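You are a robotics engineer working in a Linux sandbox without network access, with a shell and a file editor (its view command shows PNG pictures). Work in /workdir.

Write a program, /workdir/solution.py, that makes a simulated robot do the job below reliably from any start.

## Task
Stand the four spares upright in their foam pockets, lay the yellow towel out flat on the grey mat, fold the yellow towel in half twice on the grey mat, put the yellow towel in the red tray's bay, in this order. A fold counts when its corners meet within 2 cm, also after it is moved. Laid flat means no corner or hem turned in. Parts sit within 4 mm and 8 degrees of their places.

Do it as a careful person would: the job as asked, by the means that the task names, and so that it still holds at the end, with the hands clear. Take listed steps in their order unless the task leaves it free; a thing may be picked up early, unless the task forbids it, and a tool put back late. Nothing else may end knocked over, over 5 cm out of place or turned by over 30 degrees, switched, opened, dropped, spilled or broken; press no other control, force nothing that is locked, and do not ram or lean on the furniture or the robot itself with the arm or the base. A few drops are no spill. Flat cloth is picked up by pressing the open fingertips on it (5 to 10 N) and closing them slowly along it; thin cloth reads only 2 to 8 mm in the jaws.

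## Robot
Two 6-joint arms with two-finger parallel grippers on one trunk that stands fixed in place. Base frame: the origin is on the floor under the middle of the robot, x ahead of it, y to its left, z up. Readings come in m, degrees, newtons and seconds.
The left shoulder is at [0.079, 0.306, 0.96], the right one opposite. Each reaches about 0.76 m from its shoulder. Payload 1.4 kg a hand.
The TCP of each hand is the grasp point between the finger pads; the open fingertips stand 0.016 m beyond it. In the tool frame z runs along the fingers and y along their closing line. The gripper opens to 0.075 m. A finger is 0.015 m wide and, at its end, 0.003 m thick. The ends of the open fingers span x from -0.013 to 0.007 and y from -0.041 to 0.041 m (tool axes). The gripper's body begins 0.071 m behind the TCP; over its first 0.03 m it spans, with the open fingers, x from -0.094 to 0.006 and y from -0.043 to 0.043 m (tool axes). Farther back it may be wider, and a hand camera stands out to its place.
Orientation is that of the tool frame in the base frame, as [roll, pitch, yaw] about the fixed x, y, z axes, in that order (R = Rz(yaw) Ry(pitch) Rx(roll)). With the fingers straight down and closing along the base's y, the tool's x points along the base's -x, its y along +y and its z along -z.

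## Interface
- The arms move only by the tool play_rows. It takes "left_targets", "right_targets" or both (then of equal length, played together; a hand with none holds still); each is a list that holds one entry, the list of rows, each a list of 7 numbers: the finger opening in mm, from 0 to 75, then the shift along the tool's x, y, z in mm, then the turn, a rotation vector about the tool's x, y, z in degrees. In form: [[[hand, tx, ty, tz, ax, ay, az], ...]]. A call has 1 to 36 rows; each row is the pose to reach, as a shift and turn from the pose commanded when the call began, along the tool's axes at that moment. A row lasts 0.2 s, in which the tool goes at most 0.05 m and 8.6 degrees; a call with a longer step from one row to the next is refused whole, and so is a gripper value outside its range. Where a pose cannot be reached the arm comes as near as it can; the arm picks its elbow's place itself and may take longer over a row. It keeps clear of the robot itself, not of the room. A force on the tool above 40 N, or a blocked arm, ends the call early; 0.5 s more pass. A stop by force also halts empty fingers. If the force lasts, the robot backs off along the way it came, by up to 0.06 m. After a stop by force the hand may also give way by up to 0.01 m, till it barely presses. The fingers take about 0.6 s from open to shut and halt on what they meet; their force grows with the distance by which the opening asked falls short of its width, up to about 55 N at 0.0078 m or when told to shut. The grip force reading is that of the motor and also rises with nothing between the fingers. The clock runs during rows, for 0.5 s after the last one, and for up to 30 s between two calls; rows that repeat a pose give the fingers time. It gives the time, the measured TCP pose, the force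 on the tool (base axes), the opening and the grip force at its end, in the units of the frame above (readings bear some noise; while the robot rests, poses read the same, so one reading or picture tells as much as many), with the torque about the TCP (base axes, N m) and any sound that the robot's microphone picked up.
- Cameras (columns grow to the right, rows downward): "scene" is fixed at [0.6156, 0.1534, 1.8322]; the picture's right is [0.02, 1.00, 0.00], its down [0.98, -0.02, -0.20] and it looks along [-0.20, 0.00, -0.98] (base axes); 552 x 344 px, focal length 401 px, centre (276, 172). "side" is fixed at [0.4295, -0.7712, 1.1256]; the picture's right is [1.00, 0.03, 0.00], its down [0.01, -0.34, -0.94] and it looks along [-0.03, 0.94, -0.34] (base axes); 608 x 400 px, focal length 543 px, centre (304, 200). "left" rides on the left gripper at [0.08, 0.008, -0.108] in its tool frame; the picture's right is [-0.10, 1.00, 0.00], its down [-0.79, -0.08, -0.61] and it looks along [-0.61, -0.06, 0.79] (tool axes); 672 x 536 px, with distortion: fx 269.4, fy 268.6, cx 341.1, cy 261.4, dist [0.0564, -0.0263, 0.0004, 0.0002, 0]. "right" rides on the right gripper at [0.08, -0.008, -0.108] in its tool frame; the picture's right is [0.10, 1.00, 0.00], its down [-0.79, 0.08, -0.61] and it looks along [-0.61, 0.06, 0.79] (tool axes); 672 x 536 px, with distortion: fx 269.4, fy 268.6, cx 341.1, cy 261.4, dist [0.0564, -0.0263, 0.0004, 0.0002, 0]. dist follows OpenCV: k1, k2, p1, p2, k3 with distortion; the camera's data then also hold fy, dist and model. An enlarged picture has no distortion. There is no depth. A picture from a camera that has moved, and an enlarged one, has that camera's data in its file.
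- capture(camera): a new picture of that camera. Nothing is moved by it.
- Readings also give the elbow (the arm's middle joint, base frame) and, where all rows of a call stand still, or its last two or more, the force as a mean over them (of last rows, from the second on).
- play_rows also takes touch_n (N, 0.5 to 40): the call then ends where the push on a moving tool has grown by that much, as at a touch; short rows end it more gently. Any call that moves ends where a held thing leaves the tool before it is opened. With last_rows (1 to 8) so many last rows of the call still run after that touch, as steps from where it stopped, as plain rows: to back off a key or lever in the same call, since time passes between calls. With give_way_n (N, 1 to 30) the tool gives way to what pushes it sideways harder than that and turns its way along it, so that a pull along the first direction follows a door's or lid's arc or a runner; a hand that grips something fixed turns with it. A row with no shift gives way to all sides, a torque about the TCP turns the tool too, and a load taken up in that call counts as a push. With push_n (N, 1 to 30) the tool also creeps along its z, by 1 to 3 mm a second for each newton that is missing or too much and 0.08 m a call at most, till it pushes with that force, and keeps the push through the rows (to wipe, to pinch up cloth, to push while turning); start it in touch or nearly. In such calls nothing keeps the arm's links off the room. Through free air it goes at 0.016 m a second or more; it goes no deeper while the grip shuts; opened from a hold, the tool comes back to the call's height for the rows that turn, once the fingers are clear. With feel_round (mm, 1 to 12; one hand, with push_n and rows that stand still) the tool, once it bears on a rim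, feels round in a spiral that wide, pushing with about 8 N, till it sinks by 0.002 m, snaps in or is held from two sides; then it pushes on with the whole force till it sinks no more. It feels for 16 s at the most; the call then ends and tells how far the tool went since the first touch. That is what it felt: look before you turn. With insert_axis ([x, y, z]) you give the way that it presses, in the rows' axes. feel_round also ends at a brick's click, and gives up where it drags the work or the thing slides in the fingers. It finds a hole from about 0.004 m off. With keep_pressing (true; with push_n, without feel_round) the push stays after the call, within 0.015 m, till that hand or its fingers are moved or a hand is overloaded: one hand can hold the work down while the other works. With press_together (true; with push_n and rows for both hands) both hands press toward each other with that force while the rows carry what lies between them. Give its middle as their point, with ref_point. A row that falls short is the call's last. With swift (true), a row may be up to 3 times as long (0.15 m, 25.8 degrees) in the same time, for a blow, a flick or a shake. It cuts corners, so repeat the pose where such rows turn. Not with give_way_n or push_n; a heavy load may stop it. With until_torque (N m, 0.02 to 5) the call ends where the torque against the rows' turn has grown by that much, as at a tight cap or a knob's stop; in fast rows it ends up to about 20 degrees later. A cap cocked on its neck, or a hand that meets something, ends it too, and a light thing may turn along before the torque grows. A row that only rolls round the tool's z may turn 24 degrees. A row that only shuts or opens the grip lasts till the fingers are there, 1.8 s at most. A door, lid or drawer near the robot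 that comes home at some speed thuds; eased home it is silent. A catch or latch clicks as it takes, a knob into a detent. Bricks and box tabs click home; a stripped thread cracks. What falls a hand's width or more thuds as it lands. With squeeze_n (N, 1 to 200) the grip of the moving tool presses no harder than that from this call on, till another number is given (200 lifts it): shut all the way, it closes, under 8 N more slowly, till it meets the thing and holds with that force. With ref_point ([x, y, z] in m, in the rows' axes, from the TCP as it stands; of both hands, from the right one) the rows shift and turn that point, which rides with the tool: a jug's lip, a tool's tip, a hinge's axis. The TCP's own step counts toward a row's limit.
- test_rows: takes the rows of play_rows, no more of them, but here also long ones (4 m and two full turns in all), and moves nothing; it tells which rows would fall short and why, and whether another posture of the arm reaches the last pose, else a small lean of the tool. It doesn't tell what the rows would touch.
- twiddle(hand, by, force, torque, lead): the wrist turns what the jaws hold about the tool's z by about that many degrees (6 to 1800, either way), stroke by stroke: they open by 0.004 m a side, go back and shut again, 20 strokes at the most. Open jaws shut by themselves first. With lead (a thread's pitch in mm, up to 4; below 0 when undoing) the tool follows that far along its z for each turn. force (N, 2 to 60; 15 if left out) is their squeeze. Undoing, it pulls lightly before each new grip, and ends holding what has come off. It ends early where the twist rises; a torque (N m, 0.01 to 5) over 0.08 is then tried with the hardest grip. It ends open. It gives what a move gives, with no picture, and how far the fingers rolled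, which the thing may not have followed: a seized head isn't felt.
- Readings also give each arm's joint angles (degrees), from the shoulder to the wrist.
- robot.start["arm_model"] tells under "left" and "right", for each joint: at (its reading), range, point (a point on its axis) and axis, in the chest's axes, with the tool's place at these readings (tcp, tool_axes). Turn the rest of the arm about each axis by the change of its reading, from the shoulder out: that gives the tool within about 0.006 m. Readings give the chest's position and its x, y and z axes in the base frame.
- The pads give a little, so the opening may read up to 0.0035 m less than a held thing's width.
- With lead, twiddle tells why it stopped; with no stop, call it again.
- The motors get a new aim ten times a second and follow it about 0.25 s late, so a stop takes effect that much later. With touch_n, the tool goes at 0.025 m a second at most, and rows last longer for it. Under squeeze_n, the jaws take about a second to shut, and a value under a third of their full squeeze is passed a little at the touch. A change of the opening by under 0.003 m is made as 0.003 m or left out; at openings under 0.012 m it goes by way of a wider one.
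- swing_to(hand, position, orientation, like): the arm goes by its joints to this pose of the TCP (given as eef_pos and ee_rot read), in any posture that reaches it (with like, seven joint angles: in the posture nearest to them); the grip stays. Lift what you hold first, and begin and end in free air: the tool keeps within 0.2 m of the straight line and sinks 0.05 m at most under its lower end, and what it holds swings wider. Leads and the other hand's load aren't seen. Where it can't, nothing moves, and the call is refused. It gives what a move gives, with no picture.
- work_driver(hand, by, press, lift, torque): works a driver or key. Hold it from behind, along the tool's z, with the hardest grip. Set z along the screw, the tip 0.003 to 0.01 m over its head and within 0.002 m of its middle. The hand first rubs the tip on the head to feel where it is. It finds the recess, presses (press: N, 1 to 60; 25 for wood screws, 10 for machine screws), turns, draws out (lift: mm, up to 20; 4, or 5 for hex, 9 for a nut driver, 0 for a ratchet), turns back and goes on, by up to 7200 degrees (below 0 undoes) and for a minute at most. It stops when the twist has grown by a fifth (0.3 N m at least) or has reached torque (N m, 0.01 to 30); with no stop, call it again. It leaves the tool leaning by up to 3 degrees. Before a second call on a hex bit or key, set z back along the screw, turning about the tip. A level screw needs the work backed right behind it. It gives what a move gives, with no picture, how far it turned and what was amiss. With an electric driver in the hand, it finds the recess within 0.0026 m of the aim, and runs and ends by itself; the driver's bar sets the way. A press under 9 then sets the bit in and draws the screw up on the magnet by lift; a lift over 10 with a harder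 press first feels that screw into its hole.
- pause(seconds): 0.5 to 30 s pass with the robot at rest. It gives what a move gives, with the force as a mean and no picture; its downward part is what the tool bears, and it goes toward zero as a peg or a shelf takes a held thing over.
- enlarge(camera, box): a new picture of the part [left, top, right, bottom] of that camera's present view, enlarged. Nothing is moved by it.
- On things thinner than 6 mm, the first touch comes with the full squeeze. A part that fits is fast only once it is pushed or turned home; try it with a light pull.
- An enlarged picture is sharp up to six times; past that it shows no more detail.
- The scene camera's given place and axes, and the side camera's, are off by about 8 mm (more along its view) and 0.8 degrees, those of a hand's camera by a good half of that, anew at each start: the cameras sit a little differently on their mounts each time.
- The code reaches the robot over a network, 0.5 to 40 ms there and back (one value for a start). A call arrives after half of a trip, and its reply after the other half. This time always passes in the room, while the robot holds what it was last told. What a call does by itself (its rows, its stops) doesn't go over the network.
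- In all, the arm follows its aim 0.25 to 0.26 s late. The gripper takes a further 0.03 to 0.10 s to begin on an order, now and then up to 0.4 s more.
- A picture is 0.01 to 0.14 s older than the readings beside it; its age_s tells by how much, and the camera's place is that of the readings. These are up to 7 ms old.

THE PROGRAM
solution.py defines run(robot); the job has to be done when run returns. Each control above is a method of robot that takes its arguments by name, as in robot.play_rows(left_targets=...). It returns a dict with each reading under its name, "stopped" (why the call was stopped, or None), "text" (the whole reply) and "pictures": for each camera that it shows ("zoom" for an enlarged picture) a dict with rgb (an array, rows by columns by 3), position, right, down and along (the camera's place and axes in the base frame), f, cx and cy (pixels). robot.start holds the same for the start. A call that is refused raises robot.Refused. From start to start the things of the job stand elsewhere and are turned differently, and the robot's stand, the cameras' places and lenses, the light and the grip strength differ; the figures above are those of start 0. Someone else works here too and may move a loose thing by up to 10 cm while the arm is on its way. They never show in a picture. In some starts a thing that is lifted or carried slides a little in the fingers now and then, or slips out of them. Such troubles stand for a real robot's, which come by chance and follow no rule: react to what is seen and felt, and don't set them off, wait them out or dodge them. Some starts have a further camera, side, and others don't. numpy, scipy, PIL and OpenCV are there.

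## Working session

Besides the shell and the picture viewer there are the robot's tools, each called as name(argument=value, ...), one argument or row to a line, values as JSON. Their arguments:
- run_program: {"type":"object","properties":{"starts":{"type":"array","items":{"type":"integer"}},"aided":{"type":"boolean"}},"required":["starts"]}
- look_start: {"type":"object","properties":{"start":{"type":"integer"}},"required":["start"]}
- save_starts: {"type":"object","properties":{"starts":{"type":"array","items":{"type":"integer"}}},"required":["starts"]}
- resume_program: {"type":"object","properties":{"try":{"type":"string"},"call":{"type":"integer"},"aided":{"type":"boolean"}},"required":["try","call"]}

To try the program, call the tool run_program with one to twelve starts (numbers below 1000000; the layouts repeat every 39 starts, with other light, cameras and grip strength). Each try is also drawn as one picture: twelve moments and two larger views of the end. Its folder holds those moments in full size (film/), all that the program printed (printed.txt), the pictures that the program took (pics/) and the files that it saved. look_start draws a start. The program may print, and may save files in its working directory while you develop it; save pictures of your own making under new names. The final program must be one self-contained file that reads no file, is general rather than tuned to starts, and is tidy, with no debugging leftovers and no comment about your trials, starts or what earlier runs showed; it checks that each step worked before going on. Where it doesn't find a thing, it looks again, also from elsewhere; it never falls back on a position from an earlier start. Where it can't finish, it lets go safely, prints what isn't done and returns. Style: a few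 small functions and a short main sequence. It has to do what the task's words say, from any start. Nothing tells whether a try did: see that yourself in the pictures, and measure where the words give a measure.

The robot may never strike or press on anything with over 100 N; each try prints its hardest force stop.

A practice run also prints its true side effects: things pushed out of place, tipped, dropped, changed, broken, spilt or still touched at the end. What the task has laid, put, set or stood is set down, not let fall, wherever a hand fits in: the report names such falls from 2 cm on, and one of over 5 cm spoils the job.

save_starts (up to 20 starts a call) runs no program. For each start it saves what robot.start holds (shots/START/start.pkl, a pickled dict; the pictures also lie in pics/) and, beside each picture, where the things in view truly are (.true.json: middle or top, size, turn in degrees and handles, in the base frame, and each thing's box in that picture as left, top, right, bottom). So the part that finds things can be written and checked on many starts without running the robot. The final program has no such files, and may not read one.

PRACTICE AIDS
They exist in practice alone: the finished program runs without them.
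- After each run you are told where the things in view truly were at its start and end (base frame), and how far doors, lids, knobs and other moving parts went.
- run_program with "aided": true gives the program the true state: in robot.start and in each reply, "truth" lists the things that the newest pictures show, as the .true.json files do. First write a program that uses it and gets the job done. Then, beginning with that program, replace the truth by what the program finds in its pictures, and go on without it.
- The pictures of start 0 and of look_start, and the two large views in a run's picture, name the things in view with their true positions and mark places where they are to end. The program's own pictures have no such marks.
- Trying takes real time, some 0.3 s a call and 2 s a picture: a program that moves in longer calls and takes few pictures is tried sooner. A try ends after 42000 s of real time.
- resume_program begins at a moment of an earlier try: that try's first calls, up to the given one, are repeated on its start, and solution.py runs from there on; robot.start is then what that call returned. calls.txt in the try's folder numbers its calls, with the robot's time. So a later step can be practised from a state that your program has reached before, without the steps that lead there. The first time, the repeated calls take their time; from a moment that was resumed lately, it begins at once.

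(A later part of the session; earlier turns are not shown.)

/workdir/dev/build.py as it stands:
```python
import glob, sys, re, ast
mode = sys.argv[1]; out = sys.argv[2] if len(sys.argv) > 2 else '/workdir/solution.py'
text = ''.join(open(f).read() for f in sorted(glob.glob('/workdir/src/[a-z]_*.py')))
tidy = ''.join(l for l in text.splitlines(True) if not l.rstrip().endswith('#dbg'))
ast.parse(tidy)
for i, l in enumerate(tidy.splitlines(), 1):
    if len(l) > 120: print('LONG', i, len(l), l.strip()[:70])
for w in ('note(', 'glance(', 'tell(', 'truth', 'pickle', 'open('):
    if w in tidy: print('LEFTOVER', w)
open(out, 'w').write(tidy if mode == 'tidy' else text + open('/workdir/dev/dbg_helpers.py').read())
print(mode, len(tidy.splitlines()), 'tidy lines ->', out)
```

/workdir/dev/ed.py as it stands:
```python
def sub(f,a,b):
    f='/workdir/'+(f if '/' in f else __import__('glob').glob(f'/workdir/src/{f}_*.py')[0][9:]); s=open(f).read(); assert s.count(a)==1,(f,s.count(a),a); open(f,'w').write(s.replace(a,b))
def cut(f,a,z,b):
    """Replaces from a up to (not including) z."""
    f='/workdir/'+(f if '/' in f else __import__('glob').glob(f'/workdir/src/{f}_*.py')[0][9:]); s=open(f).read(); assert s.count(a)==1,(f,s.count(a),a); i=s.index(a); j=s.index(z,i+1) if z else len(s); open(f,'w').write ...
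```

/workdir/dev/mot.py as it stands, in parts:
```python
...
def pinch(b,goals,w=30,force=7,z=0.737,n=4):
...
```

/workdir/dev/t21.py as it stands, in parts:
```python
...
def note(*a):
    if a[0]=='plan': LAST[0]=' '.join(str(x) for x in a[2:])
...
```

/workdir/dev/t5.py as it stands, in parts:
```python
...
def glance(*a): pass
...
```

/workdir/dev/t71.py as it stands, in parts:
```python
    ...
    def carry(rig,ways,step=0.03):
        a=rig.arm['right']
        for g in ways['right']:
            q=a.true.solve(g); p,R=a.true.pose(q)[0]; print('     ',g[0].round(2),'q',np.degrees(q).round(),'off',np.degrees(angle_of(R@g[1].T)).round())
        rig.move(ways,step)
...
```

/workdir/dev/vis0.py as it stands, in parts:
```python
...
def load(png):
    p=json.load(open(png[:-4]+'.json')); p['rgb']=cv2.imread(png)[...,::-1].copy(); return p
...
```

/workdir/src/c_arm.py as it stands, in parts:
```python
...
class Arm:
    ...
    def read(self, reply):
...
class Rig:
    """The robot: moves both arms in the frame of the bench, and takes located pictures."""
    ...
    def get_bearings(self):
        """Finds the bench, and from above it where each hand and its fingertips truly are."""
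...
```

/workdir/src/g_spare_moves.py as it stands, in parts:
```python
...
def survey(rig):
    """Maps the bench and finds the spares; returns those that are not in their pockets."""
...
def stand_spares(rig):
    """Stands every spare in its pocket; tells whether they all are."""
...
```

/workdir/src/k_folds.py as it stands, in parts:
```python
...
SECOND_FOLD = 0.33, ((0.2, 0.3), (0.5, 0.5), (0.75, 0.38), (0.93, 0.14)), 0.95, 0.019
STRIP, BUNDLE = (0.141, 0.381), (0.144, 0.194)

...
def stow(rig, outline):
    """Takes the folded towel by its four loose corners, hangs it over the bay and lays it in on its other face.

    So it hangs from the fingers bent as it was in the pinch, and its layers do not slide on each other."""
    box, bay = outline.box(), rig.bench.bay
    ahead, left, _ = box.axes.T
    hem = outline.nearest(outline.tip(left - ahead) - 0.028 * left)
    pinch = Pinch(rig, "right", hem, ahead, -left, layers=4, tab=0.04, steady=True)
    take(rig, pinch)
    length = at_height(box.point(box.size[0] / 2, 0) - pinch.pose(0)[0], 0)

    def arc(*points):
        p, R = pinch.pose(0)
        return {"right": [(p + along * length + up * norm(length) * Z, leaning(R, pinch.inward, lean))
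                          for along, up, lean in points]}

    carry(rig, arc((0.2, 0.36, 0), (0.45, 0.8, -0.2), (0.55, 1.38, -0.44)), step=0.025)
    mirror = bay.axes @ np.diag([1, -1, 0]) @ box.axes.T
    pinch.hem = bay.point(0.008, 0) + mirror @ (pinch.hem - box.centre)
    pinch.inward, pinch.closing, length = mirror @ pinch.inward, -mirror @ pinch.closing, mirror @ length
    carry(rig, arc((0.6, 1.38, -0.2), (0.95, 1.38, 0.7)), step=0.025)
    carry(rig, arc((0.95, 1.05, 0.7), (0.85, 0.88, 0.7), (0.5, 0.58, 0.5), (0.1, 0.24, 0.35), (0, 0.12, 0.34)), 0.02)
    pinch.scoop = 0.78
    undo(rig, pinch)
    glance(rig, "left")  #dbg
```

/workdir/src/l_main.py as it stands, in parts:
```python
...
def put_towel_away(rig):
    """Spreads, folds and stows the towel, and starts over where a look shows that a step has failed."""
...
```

```bash
cd /workdir; ls -d dev/src_*; grep -h "at_height(end" dev/src_0[23]*/k_folds.py; cat dev/aid.py | head -60; time python dev/t71.py 12 14 11 1 2 26 13 0
```

```text
dev/src_012
dev/src_013
dev/src_015
dev/src_017
dev/src_018
dev/src_021
dev/src_023
dev/src_025
dev/src_026
dev/src_027
dev/src_028
dev/src_031
    goal = at_height(end, TABLE) - P["short2"] * left + P["aside2"] * ahead
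    goal = at_height(end, TABLE) - P["short2"] * left + P["aside2"] * ahead
    goal = at_height(end, TABLE) - P["short2"] * left + P["aside2"] * ahead
    goal = at_height(end, TABLE) - P["short2"] * left + P["aside2"] * ahead
    goal = at_height(end, TABLE) - 0.02 * left + 0.004 * ahead
LOOKS=False
def which(robot):
    import glob,json
    p=robot.start['pictures']; f=p.get('scene',p.get('zoom'))['position']
    for d in glob.glob('/workdir/shots/*/pics/000_scene.json'):
        if np.allclose(json.load(open(d))['position'],f,atol=1e-4): return int(d.split('/')[3])
def to_bench(rig,P):
    M=np.array(rig.truth['grey mat']['top']); return rig.bench.mat.centre+(np.array(P)-M)@rig.bench.mat.axes.T
def report(rig,o):
    b=o.box(); s=f"box {(b.size*1000).round()} at {((b.centre-rig.bench.mat.centre)[:2]*1000).round()} yaw {np.degrees(b.yaw):.1f} area {o.area/np.prod(TOWEL_SIZE):.3f}"
    t=getattr(rig,'truth',{}).get('yellow towel')
    if t:
        C=to_bench(rig,t['own_corners']); s+=f" TRUE {np.round((C-rig.bench.mat.centre)*1000).astype(int).tolist()} open {t['lies_open']} d01,12,23,30,02,13={[round(1000*norm((C[i]-C[j])[:2])) for i,j in ((0,1),(1,2),(2,3),(3,0),(0,2),(1,3))]}"
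    note('TOWEL',rig.kept,rig.t,s)
def rel(rig,p): return np.round((p-rig.bench.mat.centre)*1000).astype(int).tolist()
def glance(rig,tag):
    rig.call('enlarge',camera='scene',box=[0,0,*rig.scene['rgb'].shape[1::-1]])
    t=getattr(rig,'truth',{}).get('yellow towel')
    if t: note('GLANCE',tag,rig.t,rel(rig,to_bench(rig,t['own_corners'])),{h:(rel(rig,a.pose[0]),a.width) for h,a in rig.arm.items() if a.opening==0})
def true_part(rig,name):
    t=rig.truth[name]; return to_bench(rig,t['centre']),t
LIMIT=600; TRIALS=4; MIN_TRIALS=1; RNG=np.random.default_rng(); P=dict(gap=.007,press=7.0,push=3.0,scoop=.44,loose=.001,tab1={'left':.0195,'right':.0155},shear=.006,short1={'left':-.002,'right':.0115},away=((.004,.007),(.008,.016),(.016,.035),(.016,.06)),wide=.03,tolerance=.016,reach1=.235,arch1=((.2,.5),(.5,.48),(.78,.3),(.93,.15)),lean1=.5,end1=.011,
  inset2=.062,tab2=.030,short2=.015,aside2=0.005,reach2=.33,arch2=((.2,.3),(.5,.5),(.75,.38),(.93,.14)),lean2=.95,end2=.019,
  inset3=.028,tab3=.040,undo=.005,lean3=.78,goal3=0.008,lifting=((.2,.36),(.45,.8),(.55,1.38)),laying=((.95,1.38),(.95,1.05),(.85,.88),(.5,.58),(.1,.24),(0,.12)),pat=.024,patn=4.0,under=.012,excess=.022,fill=.86)
TN={'crimp box':'crimp box','flux jar':'flux jar','solder reel':'small solder reel','capacitor':'white run capacitor'}
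def tell(rig,tag,spare=None):
    for s in [spare] if spare else rig.spares:
        t=getattr(rig,'truth',{}).get(TN[s.name]); line=f"{tag} {s.name} t={rig.t} "
        if s.pose: line+=f"at {s.pose[0].round(3)} tilt {np.degrees(tilt(s.pose[1][:,2])):.1f} seat {((s.pose[0]-s.seat(rig.bench.foam.pose)[0])*1000).round(1)} {s.seated}"
        else: line+='NOT FOUND'
        if t and 'grey mat' in rig.truth:
            c=to_bench(rig,t['centre']); line+=f" | true tilt {t['tilt']} foot {t['foot_top_z'][0]}"
            line+=f" err {((s.pose[0]+s.pose[1][:,2]*(.003 if s.name=='capacitor' else 0)-c)*1000).round(1)}" if s.pose else f" at {c}"
        note('SPARE',line)
def trial_report(move,foam,toe,way,before,n):
    s,a=move.spare,move.arm; off,R=compose(inverse(s.seat(foam)),s.pose); w=move.target[1]@unit(toe); t=getattr(move.rig,'truth',{}).get(TN[s.name],{})
    note('TRIAL',s.name.split()[-1],'ok' if s.is_sunk(foam) else 'BAD',f"true {t.get('foot_top_z',[0])[0]} {t.get('tilt')} sq {s.squeeze} dirtool {np.degrees(bearing(a.pose[1].T@w)):.0f} dirout {np.degrees((bearing(w)-bearing(a.pose[0]-a.base)+np.pi)%(2*np.pi)-np.pi):.0f} n {n} dz {1000*(a.pose[0]-way[-1][0])[2]:.1f} off {(off*1000).round(1)} tilt {np.degrees(tilt(R[:,2])):.1f} yaw {np.degrees(np.arcsin(R[0,1])):.1f} slip {np.degrees(norm(angle_of(before[1].T@move.grasp[1])[:2])):.1f}")
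def revive(robot,run,n):
    """A rig for a resumed try, from the n-th kept view of that run."""
    k=pickle.load(open(glob.glob(f'/workdir/runs/{run}/v{n:03d}_*.pkl')[0],'rb')); now=robot.start; r=copy.copy(robot)
    class R:
        start=pickle.load(open(f"/workdir/shots/{run.split('start')[1]}/start.pkl",'rb'))
        def __getattr__(s,name): return getattr(robot,name)
    rig=Rig(R()); B=rig.bench=Bench.__new__(Bench); B.eye=k['bench']['eye']; rig.kept=n; rig.truth=k['truth']; rig.t=k['t']
    for name in ('mat','tray','board'): setattr(B,name,Rect(*k['bench'][name]))
    v=View(rig.scene,B.eye); B.grey=v.find_grey(B.mat.centre,0.42)
    for h,a in rig.arm.items():
        a.error=k['arms'][h]['error']; a.true=Chain(a.start,h,a.error[:12]); a.doubt=spread([.005]*6,[.002]*3,[.002]*3,[.0005]*3,[.002]*3)
    rig.call('pause',seconds=0.5)
    for h,a in rig.arm.items():
        p,Rm=a.command=raised(a.reading,0.005); a.opening=a.width
        rig.call('swing_to',hand=h,position=(p-FINGERTIP*Rm[:,2]).tolist(),like=a.angles,orientation=Rotation.from_matrix(Rm).as_euler('xyz',degrees=True).tolist()); a.aim=a.pose; a.q_seen=a.q
    rig.terrain=Terrain(B,rig.spares); return rig
VARIANTS=[]
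def inspect(rig,last,outline):
    t=getattr(rig,'truth',{}).get('yellow towel')
    if t and last in (fold_away,fold_across,turn_bundle,stow):
        C=to_bench(rig,t['own_corners']); D=[norm((a-b)[:2]) for a,b in itertools.combinations(C,2)]
        note('SPREAD',last.__name__,rig.kept,[round(1000*d) for d in sorted(D)][:2 if max(D)>.15 else 6],{k:P[k] for k in (VARIANTS[0] if VARIANTS else ())})
    if last is fold_away and VARIANTS: VARIANTS.append(VARIANTS.pop(0)); P.update(VARIANTS[0])
===== 12 [0.39  0.135]
   pinch right [-119, -65, 0] [0.9998 0.02   0.    ] 0.0 True 0.04 pitch 0 lean 15
      [0.34 0.06 0.8 ] q [ 64.  45.  84.  39. 112. -30.] off [ 0. -0.  0.]
      [0.38 0.05 0.87] q [ 56.  49.  57.  66. 101. -36.] off [ 0. -0.  0.]
      [0.39 0.05 0.97] q [ 50.  49.  34.  84.  91. -42.] off [10. -9.  1.]
      [ 0.45 -0.21  0.97] q [ 7. 13. 90. 63. 92. 97.] off [ 0. -0. -0.]
      [ 0.5  -0.2   0.97] q [ 12.  -2. 141. -23. 101.  95.] off [-0.  0. -0.]
      [ 0.5  -0.2   0.92] q [ 12.   8. 147. -39. 101.  95.] off [-0.  0. -0.]
      [ 0.49 -0.2   0.89] q [ 12.  12. 152. -49. 101.  95.] off [-0.  0. -0.]
      [ 0.43 -0.22  0.84] q [ 10.   8. 159. -41.  98.  96.] off [-0.  0. -0.]
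      [ 0.37 -0.23  0.79] q [  7.  14. 169. -48.  95.  95.] off [-0.  0. -0.]
      [ 0.35 -0.24  0.77] q [  6.  19. 171. -52.  94.  94.] off [-0.  2.  0.]
===== 14 [0.39  0.235]
   pinch right [-119, -65, 0] [0.9998 0.02   0.    ] 0.14 True 0.04 pitch 8 lean 15
  COLLIDES right [0.3092 0.1513 0.7258] -0.013
      [0.34 0.16 0.8 ] q [ 68.  60.  55.  47. 109. -28.] off [ 0. -0.  0.]
      [0.38 0.15 0.88] q [ 60.  62.  32.  67.  97. -34.] off [ 4. -3.  1.]
      [0.39 0.15 0.97] q [ 55.  52.  32.  67.  86. -37.] off [ 18. -13.   0.]
      [ 0.45 -0.11  0.97] q [ 26.  22.  76.  72. 102. 114.] off [0. 0. 2.]
      [ 0.5  -0.1   0.97] q [ 34.   7. 128. -14. 128. 107.] off [-0.  0. -0.]
      [ 0.5  -0.1   0.92] q [ 34.  15. 134. -27. 128. 107.] off [-0.  0. -0.]
      [ 0.49 -0.1   0.89] q [ 35.  18. 139. -35. 129. 108.] off [-0.  0. -0.]
      [ 0.43 -0.12  0.84] q [ 36.  14. 146. -25. 125. 114.] off [-0. -0.  1.]
      [ 0.37 -0.13  0.79] q [ 37.  16. 158. -31. 119. 114.] off [-1. -0.  6.]
      [ 0.35 -0.14  0.77] q [ 38.  20. 161. -39. 119. 114.] off [-0. -0.  7.]
===== 11 [0.44  0.185]
   pinch right [-169, -65, 0] [0.9998 0.02   0.    ] 0.0 True 0.04 pitch 0 lean 15
      [0.34 0.11 0.8 ] q [ 66.  56.  63.  50. 113. -27.] off [ 0. -0.  0.]
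      [0.38 0.1  0.87] q [ 59.  62.  32.  76. 102. -34.] off [ 2. -1.  1.]
      [0.39 0.1  0.97] q [ 54.  51.  32.  77.  91. -40.] off [ 16. -13.   2.]
      [ 0.5  -0.16  0.97] q [ 13.  26.  72.  68.  93. 103.] off [ 0. -0. -0.]
      [ 0.55 -0.15  0.97] q [ 18.  10. 127. -21. 107.  98.] off [-0.  0. -0.]
      [ 0.55 -0.15  0.92] q [ 18.  19. 132. -34. 107.  98.] off [-0.  0. -0.]
      [ 0.54 -0.15  0.89] q [ 19.  21. 137. -43. 107.  98.] off [-0.  0. -0.]
      [ 0.48 -0.17  0.84] q [ 18.  18. 145. -35. 105. 101.] off [-0.  0. -0.]
      [ 0.42 -0.18  0.79] q [ 18.  20. 155. -39. 102. 103.] off [-0.  0. -0.]
      [ 0.4  -0.19  0.77] q [ 18.  25. 159. -47. 102. 103.] off [-0.  0. -0.]
===== 1 [0.49  0.135]
   pinch right [-209, -65, 0] [0.9998 0.02   0.    ] 0.0 True 0.04 pitch 0 lean 15
      [0.35 0.06 0.8 ] q [ 63.  46.  82.  39. 112. -31.] off [ 0. -0.  0.]
      [0.39 0.05 0.87] q [ 55.  50.  54.  67. 101. -37.] off [ 0. -0.  0.]
      [0.4  0.05 0.97] q [ 49.  50.  32.  84.  91. -43.] off [ 10. -10.   2.]
      [ 0.55 -0.21  0.97] q [ 6. 38. 54. 75. 91. 96.] off [ 0. -0. -0.]
      [ 0.6  -0.2   0.97] q [  9.  18. 118. -20.  98.  94.] off [ 0. -0. -0.]
      [ 0.6  -0.2   0.92] q [  9.  25. 122. -32.  98.  94.] off [ 0. -0. -0.]
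      [ 0.59 -0.2   0.89] q [  9.  27. 128. -40.  98.  94.] off [-0.  0. -0.]
      [ 0.53 -0.22  0.84] q [  7.  23. 136. -33.  96.  94.] off [-0.  0. -0.]
      [ 0.47 -0.23  0.79] q [  5.  24. 146. -36.  93.  93.] off [-0.  0. -0.]
      [ 0.45 -0.24  0.77] q [  4.  28. 149. -42.  93.  93.] off [-0.  0. -0.]
===== 2 [0.49  0.235]
   pinch right [-209, -65, 0] [0.9998 0.02   0.    ] 0.14 True 0.04 pitch 8 lean 15
  COLLIDES right [0.3188 0.151  0.7251] -0.013
      [0.35 0.16 0.8 ] q [ 67.  61.  53.  47. 109. -29.] off [ 0. -0.  0.]
      [0.39 0.15 0.88] q [ 59.  62.  32.  65.  97. -35.] off [ 5. -3.  1.]
      [0.4  0.15 0.97] q [ 54.  52.  32.  66.  85. -37.] off [ 19. -14.   0.]
      [ 0.55 -0.11  0.97] q [ 21.  48.  36.  84. 102. 111.] off [ 1. -2.  0.]
      [ 0.6  -0.1   0.97] q [ 26.  24. 107. -12. 122. 103.] off [-0.  0. -0.]
      [ 0.6  -0.1   0.92] q [ 26.  30. 112. -23. 122. 103.] off [-0.  0. -0.]
      [ 0.59 -0.1   0.89] q [ 27.  31. 118. -30. 122. 103.] off [-0.  0. -0.]
      [ 0.53 -0.12  0.84] q [ 27.  27. 125. -21. 119. 108.] off [-0.  0. -0.]
      [ 0.47 -0.13  0.79] q [ 28.  27. 136. -21. 117. 112.] off [-0.  0. -0.]
      [ 0.45 -0.14  0.77] q [ 29.  29. 140. -27. 117. 113.] off [-0.  0. -0.]
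===== 26 [ 0.54  -0.015]
   pinch right [-209, 35, 0] [0.9998 0.02   0.    ] 0.0 True 0.04 pitch 0 lean 15
      [0.4  0.01 0.8 ] q [ 54.  42.  90.  33. 110. -40.] off [ 0. -0.  0.]
      [0.44 0.   0.87] q [ 46.  48.  59.  63. 100. -46.] off [ 0. -0.  0.]
      [ 0.45 -0.    0.97] q [ 42.  50.  32.  84.  91. -51.] off [  8. -11.   1.]
      [ 0.6  -0.36  0.97] q [-12.  51.  32.  77.  87.  79.] off [-1. -6. -1.]
      [ 0.65 -0.35  0.97] q [-12.  28. 102. -15.  79.  85.] off [ 0. -0. -0.]
      [ 0.65 -0.35  0.92] q [-12.  34. 107. -26.  79.  85.] off [ 0. -0. -0.]
      [ 0.64 -0.35  0.89] q [-13.  36. 112. -33.  78.  84.] off [ 0. -0. -0.]
      [ 0.58 -0.37  0.84] q [-16.  33. 119. -24.  77.  80.] off [0. 0. 0.]
      [ 0.52 -0.38  0.79] q [-21.  33. 127. -24.  75.  75.] off [0. 0. 0.]
      [ 0.5  -0.39  0.77] q [-23.  35. 130. -28.  74.  74.] off [0. 0. 0.]
===== 13 [0.54  0.085]
   pinch right [-209, -65, 0] [0.9998 0.02   0.    ] 0.0 True 0.04 pitch 0 lean 15
      [0.4  0.01 0.8 ] q [ 54.  42.  90.  33. 110. -40.] off [ 0. -0.  0.]
      [0.44 0.   0.87] q [ 46.  48.  59.  63. 100. -46.] off [ 0. -0.  0.]
      [ 0.45 -0.    0.97] q [ 42.  50.  32.  84.  91. -51.] off [  8. -11.   1.]
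      [ 0.6  -0.26  0.97] q [-1. 51. 32. 80. 90. 90.] off [ 0. -4. -1.]
      [ 0.65 -0.25  0.97] q [  1.  26. 105. -17.  91.  90.] off [ 0. -0. -0.]
      [ 0.65 -0.25  0.92] q [  1.  32. 110. -28.  91.  90.] off [ 0. -0. -0.]
      [ 0.64 -0.25  0.89] q [  1.  34. 115. -35.  91.  90.] off [ 0. -0. -0.]
      [ 0.58 -0.27  0.84] q [ -2.  30. 123. -28.  89.  89.] off [-0.  0.  0.]
      [ 0.52 -0.28  0.79] q [ -5.  30. 134. -29.  87.  87.] off [-0.  0.  0.]
      [ 0.5  -0.29  0.77] q [ -6.  33. 137. -34.  86.  86.] off [-0.  0. -0.]
===== 0 [0.54  0.185]
   pinch right [-209, -65, 0] [0.9998 0.02   0.    ] 0.0 True 0.04 pitch 0 lean 15
  COLLIDES right [0.3673 0.1092 0.726 ] -0.012
      [0.4  0.11 0.8 ] q [ 60.  64.  49.  54. 111. -33.] off [ 0. -0.  0.]
      [0.44 0.1  0.87] q [ 54.  63.  32.  68. 101. -41.] off [ 7. -6.  3.]
      [0.45 0.1  0.97] q [ 49.  52.  32.  68.  91. -46.] off [ 20. -20.   3.]
      [ 0.6  -0.16  0.97] q [ 11.  51.  32.  78.  92. 101.] off [ 1. -5. -1.]
      [ 0.65 -0.15  0.97] q [ 14.  29. 101. -15. 103.  96.] off [ 0. -0.  0.]
      [ 0.65 -0.15  0.92] q [ 14.  35. 106. -25. 103.  96.] off [ 0. -0.  0.]
      [ 0.64 -0.15  0.89] q [ 14.  36. 112. -32. 103.  96.] off [ 0. -0.  0.]
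      [ 0.58 -0.17  0.84] q [ 14.  32. 120. -25. 101.  98.] off [-0.  0. -0.]
      [ 0.52 -0.18  0.79] q [ 13.  31. 132. -28.  99.  99.] off [-0.  0. -0.]
      [ 0.5  -0.19  0.77] q [ 12.  33. 135. -33.  99.  99.] off [-0.  0. -0.]
real	0m6.119s
user	0m6.129s
sys	0m0.159s
```

```bash
cd /workdir; python - <<'E'
exec(open('dev/ed.py').read())
cut('k','    carry(rig, arc((0.6, 1.38','    pinch.scoop = 0.78','''    carry(rig, arc((0.6, 1.38, -0.2), (0.95, 1.38, HANGING)), step=0.025)
    glance(rig, "hanging")  #dbg
    carry(rig, arc((0.95, 1.05, HANGING), (0.85, 0.88, HANGING), (0.5, 0.58, 0.5), (0.1, 0.24, 0.35), (0, 0.12, 0.34)),
          step=0.02)
''')
sub('k','STRIP, BUNDLE =','HANGING = 0.7\nSTRIP, BUNDLE =')
E
cat > dev/mode.py <<'E'

def which(robot):
    import glob,json
    f=robot.start['pictures']['scene']['position']
    for d in glob.glob('/workdir/shots/*/pics/000_scene.json'):
        if np.allclose(json.load(open(d))['position'],f,atol=1e-4): return int(d.split('/')[3])
class Over(BaseException): pass
_run=run; _next=next_step; _call=Rig.call; LIMIT=[470]
def next_step(rig, outline, steps, covered):
    step=_next(rig, outline, steps, covered)
    if step is None: note('DONE'); return spread_towel if rig.t<270 else None
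    if step is spread_towel and rig.t>330: raise Over
    return step
def call(rig,control,**kw):
    if rig.t>LIMIT[0]: raise Over
    return _call(rig,control,**kw)
Rig.call=call
def run(robot):
    global HANGING
    k=which(robot); HANGING=0.9 if k in (12,0,1,31) else 0.7; note('WALL',time.ctime(),k,HANGING); rig=Rig(robot)
    try:
        rig.get_bearings()
        if k in (32,36,28,27): note('RESULT',stand_spares(rig))
        else: survey(rig); note('RESULT',put_towel_away(rig))
    except Over: note('OVER',rig.t)
E
python dev/t5.py 2 26 13 1 2>&1 | cut -c1-200; python dev/t21.py 28 26 2>&1 | tail -20 | cut -c1-200
```

```text
===== 26 [ 0.54  -0.015] [0.4725 0.0095 0.735 ]
TOWEL 0 2.3 box [280. 378.] at [-68.  24.] yaw 1.1 area 1.040
pinch left [-211, 197, 0] [0.9998 0.02   0.    ] 0.0 True 0.0195 pitch 0 lean 6
pinch right [-204, -153, 0] [0.9998 0.02   0.    ] 0.0 True 0.0155 pitch 0 lean 8
FOLD left start [-211, 211, 3] end [-74, 215, 3] b [-70, 208, 0] w 0.008
FOLD right start [-204, -167, 3] end [-66, -163, 3] b [-78, -147, 0] w 0.008
   end tilt [array([-11.,  -4.]), array([-11.,   4.])]
TOWEL 0 32.0 box [140. 378.] at [-140.   24.] yaw 1.1 area 0.520
FOLD left start [-128, -164, 3] end [-136, 214, 3] shove 0.06 1.2000000000000002
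pinch left [-129, -104, 0] [-0.02    0.9998  0.    ] 1.2 True 0.03 pitch 32 lean 11
  COLLIDES left [ 0.4028 -0.149   0.7323] -0.013
  COLLIDES left [ 0.4097 -0.077   0.7219] -0.021
  COLLIDES left [ 0.4095 -0.0667  0.7219] -0.025
  COLLIDES left [ 0.3932 -0.0355  0.6993] -0.042
TOWEL 0 53.0 box [140. 378.] at [-140.   24.] yaw 1.1 area 0.520
FOLD left b [-132, 202, 0] w 0.008
   end tilt [array([  1., -54.]), array([ 0., -0.])]
TOWEL 0 66.8 box [140. 190.] at [-140.  118.] yaw 1.1 area 0.261
   end tilt [array([-0.,  0.]), array([ 0., -0.])]
TOWEL 0 84.3 box [190. 140.] at [-113. -105.] yaw 1.1 area 0.261
pinch right [-209, -65, 0] [0.9998 0.02   0.    ] 0.0 True 0.04 pitch 0 lean 15
   end tilt [array([ 0., -0.]), array([15., -0.])]
time 121.8
===== 13 [0.54  0.085] [0.4725 0.0947 0.735 ]
TOWEL 0 3.3 box [280. 378.] at [-68.  10.] yaw 1.1 area 1.040
pinch left [-211, 182, 0] [0.9998 0.02   0.    ] 0.0 True 0.0195 pitch 0 lean 6
pinch right [-204, -168, 0] [0.9998 0.02   0.    ] 0.0 True 0.0155 pitch 0 lean 8
FOLD left start [-211, 196, 3] end [-74, 200, 3] b [-70, 194, 0] w 0.008
FOLD right start [-204, -182, 3] end [-66, -178, 3] b [-78, -162, 0] w 0.008
   end tilt [array([-13.,  -1.]), array([-8., 10.])]
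TOWEL 0 35.6 box [140. 378.] at [-140.   10.] yaw 1.1 area 0.520
FOLD left start [-128, -179, 3] end [-136, 199, 3] shove 0 0.42000000000000004
pinch left [-128, -179, 0] [-0.02    0.9998  0.    ] 0.42 True 0.03 pitch 24 lean 11
  COLLIDES left [ 0.3956 -0.0378  0.7219] -0.018
FOLD left b [-132, 187, 0] w 0.008
   end tilt [array([  1., -54.]), array([ 0., -0.])]
TOWEL 0 66.0 box [140. 190.] at [-140.  104.] yaw 1.1 area 0.261
   end tilt [array([-0.,  0.]), array([ 0., -0.])]
TOWEL 0 86.3 box [190. 140.] at [-113. -105.] yaw 1.1 area 0.261
pinch right [-209, -65, 0] [0.9998 0.02   0.    ] 0.0 True 0.04 pitch 0 lean 15
   end tilt [array([ 0., -0.]), array([15., -0.])]
time 124.0
===== 1 [0.49  0.135] [0.4375 0.16   0.735 ]
TOWEL 0 4.3 box [280. 378.] at [-52.  25.] yaw 1.1 area 1.040
pinch left [-196, 197, 0] [0.9998 0.02   0.    ] 0.0 True 0.0195 pitch 0 lean 6
pinch right [-189, -153, 0] [0.9998 0.02   0.    ] 0.0 True 0.0155 pitch 0 lean 8
FOLD left start [-196, 211, 3] end [-54, 215, 3] b [-50, 211, 0] w 0.008
FOLD right start [-189, -167, 3] end [-46, -163, 3] b [-58, -148, 0] w 0.008
   end tilt [array([-17.,   1.]), array([-9., 13.])]
TOWEL 0 36.8 box [140. 378.] at [-120.   25.] yaw 1.1 area 0.520
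FOLD left start [-108, -164, 3] end [-116, 214, 3] shove 0 0.0
pinch left [-108, -164, 0] [-0.02    0.9998  0.    ] 0.0 True 0.03 pitch 0 lean 11
  COLLIDES left [0.3778 0.0185 0.7265] -0.012
FOLD left b [-112, 202, 0] w 0.008
   end tilt [array([  2., -53.]), array([ 0., -0.])]
TOWEL 0 66.2 box [140. 190.] at [-120.  119.] yaw 1.1 area 0.261
   end tilt [array([ 0., -0.]), array([ 0., -0.])]
TOWEL 0 85.1 box [190. 140.] at [-113. -105.] yaw 1.1 area 0.261
pinch right [-209, -65, 0] [0.9998 0.02   0.    ] 0.0 True 0.04 pitch 0 lean 15
   end tilt [array([ 0., -0.]), array([15.,  0.])]
time 123.2
== 28 [0.54  0.185]
crimp [0.64 0.4 ] T0 left stand price 0.71 tries 0 pick tilt 23 place tilt 23 open 0.020 [0.375 0.04  0.751] [0. 0. 1.] 0.8s up 0.056 miss 0.000
      right pocket price 0.05 tries 0 pick tilt 0 place tilt 0 open 0.020 [ 0.38  -0.173  0.757] [0. 0. 1.] 0.1s up 0.037 miss 0.000
flux  [0.63 0.49] T0 left stand price 0.74 tries 0 pick tilt 23 place tilt 23 open 0.020 [0.375  0.04   0.7517] [0. 0. 1.] 1.4s up 0.088 miss 0.000
      right pocket price 0.05 tries 0 pick tilt 0 place tilt 0 open 0.020 [ 0.38   -0.115   0.7577] [0. 0. 1.] 0.3s up 0.037 miss 0.000
solde [0.38 0.41] T0 left stand price 0.00 tries 0 pick tilt 0 place tilt 0 open 0.020 [0.375 0.04  0.752] [0. 0. 1.] 3.0s up 0.053 miss 0.000
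      right pocket price 0.05 tries 0 pick tilt 0 place tilt 0 open 0.020 [ 0.38  -0.061  0.758] [0. 0. 1.] 0.3s up 0.046 miss 0.000
capac [0.45 0.4 ] T0 left stand price 0.00 tries 0 pick tilt 0 place tilt 0 open 0.020 [0.375 0.04  0.76 ] [0. 0. 1.] 2.8s up 0.038 miss 0.000
      right pocket price 0.05 tries 0 pick tilt 0 place tilt 0 open 0.020 [ 0.38  -0.227  0.766] [0. 0. 1.] 0.3s up 0.028 miss 0.000
== 26 [ 0.54  -0.015]
crimp [0.5  0.28] T0 left stand price 0.01 tries 0 pick tilt 0 place tilt 0 open 0.020 [0.345 0.065 0.751] [0. 0. 1.] 0.9s up 0.043 miss 0.000
      right pocket price 0.05 tries 0 pick tilt 0 place tilt 0 open 0.020 [ 0.38  -0.373  0.757] [0. 0. 1.] 0.2s up 0.043 miss 0.000
flux  [0.42 0.22] T0 left stand price 0.00 tries 0 pick tilt 0 place tilt 0 open 0.020 [0.345  0.065  0.7517] [0. 0. 1.] 0.9s up 0.031 miss 0.000
      right pocket price 0.05 tries 0 pick tilt 0 place tilt 0 open 0.020 [ 0.38   -0.315   0.7577] [0. 0. 1.] 0.3s up 0.037 miss 0.000
solde [0.66 0.3 ] T23 left stand price 0.72 tries 0 pick tilt 34 place tilt 56 open 0.020 [0.345 0.065 0.752] [0. 0. 1.] 0.9s up 0.026 miss 0.000
      right pocket price 0.05 tries 0 pick tilt 0 place tilt 0 open 0.020 [ 0.38  -0.261  0.758] [0. 0. 1.] 0.3s up 0.046 miss 0.000
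capac [0.49 0.18] T90 left lay price 0.23 tries 0 pick tilt 0 place tilt 0 open 0.020 [0.345  0.065  0.7499] [-0.78  0.63  0.  ] 1.6s up 0.022 miss 0.000
      left stand price 0.78 tries 3 pick tilt 45 place tilt 45 open 0.020 [0.345 0.005 0.76 ] [0. 0. 1.] 0.3s up 0.015 miss 0.000
      right pocket price 0.00 tries 0 pick tilt 0 place tilt 0 open 0.020 [ 0.38  -0.427  0.766] [0. 0. 1.] 0.3s up 0.047 miss 0.000
```

```bash
cd /workdir; python dev/build.py debug && cat dev/mode.py >> solution.py && python dev/names.py solution.py; rm -rf dev/src_033; cp -r src dev/src_033
```

```text
debug 2109 tidy lines -> /workdir/solution.py
unused globals ['_run']
unused attributes []
unused in inspect {'outline'}
```

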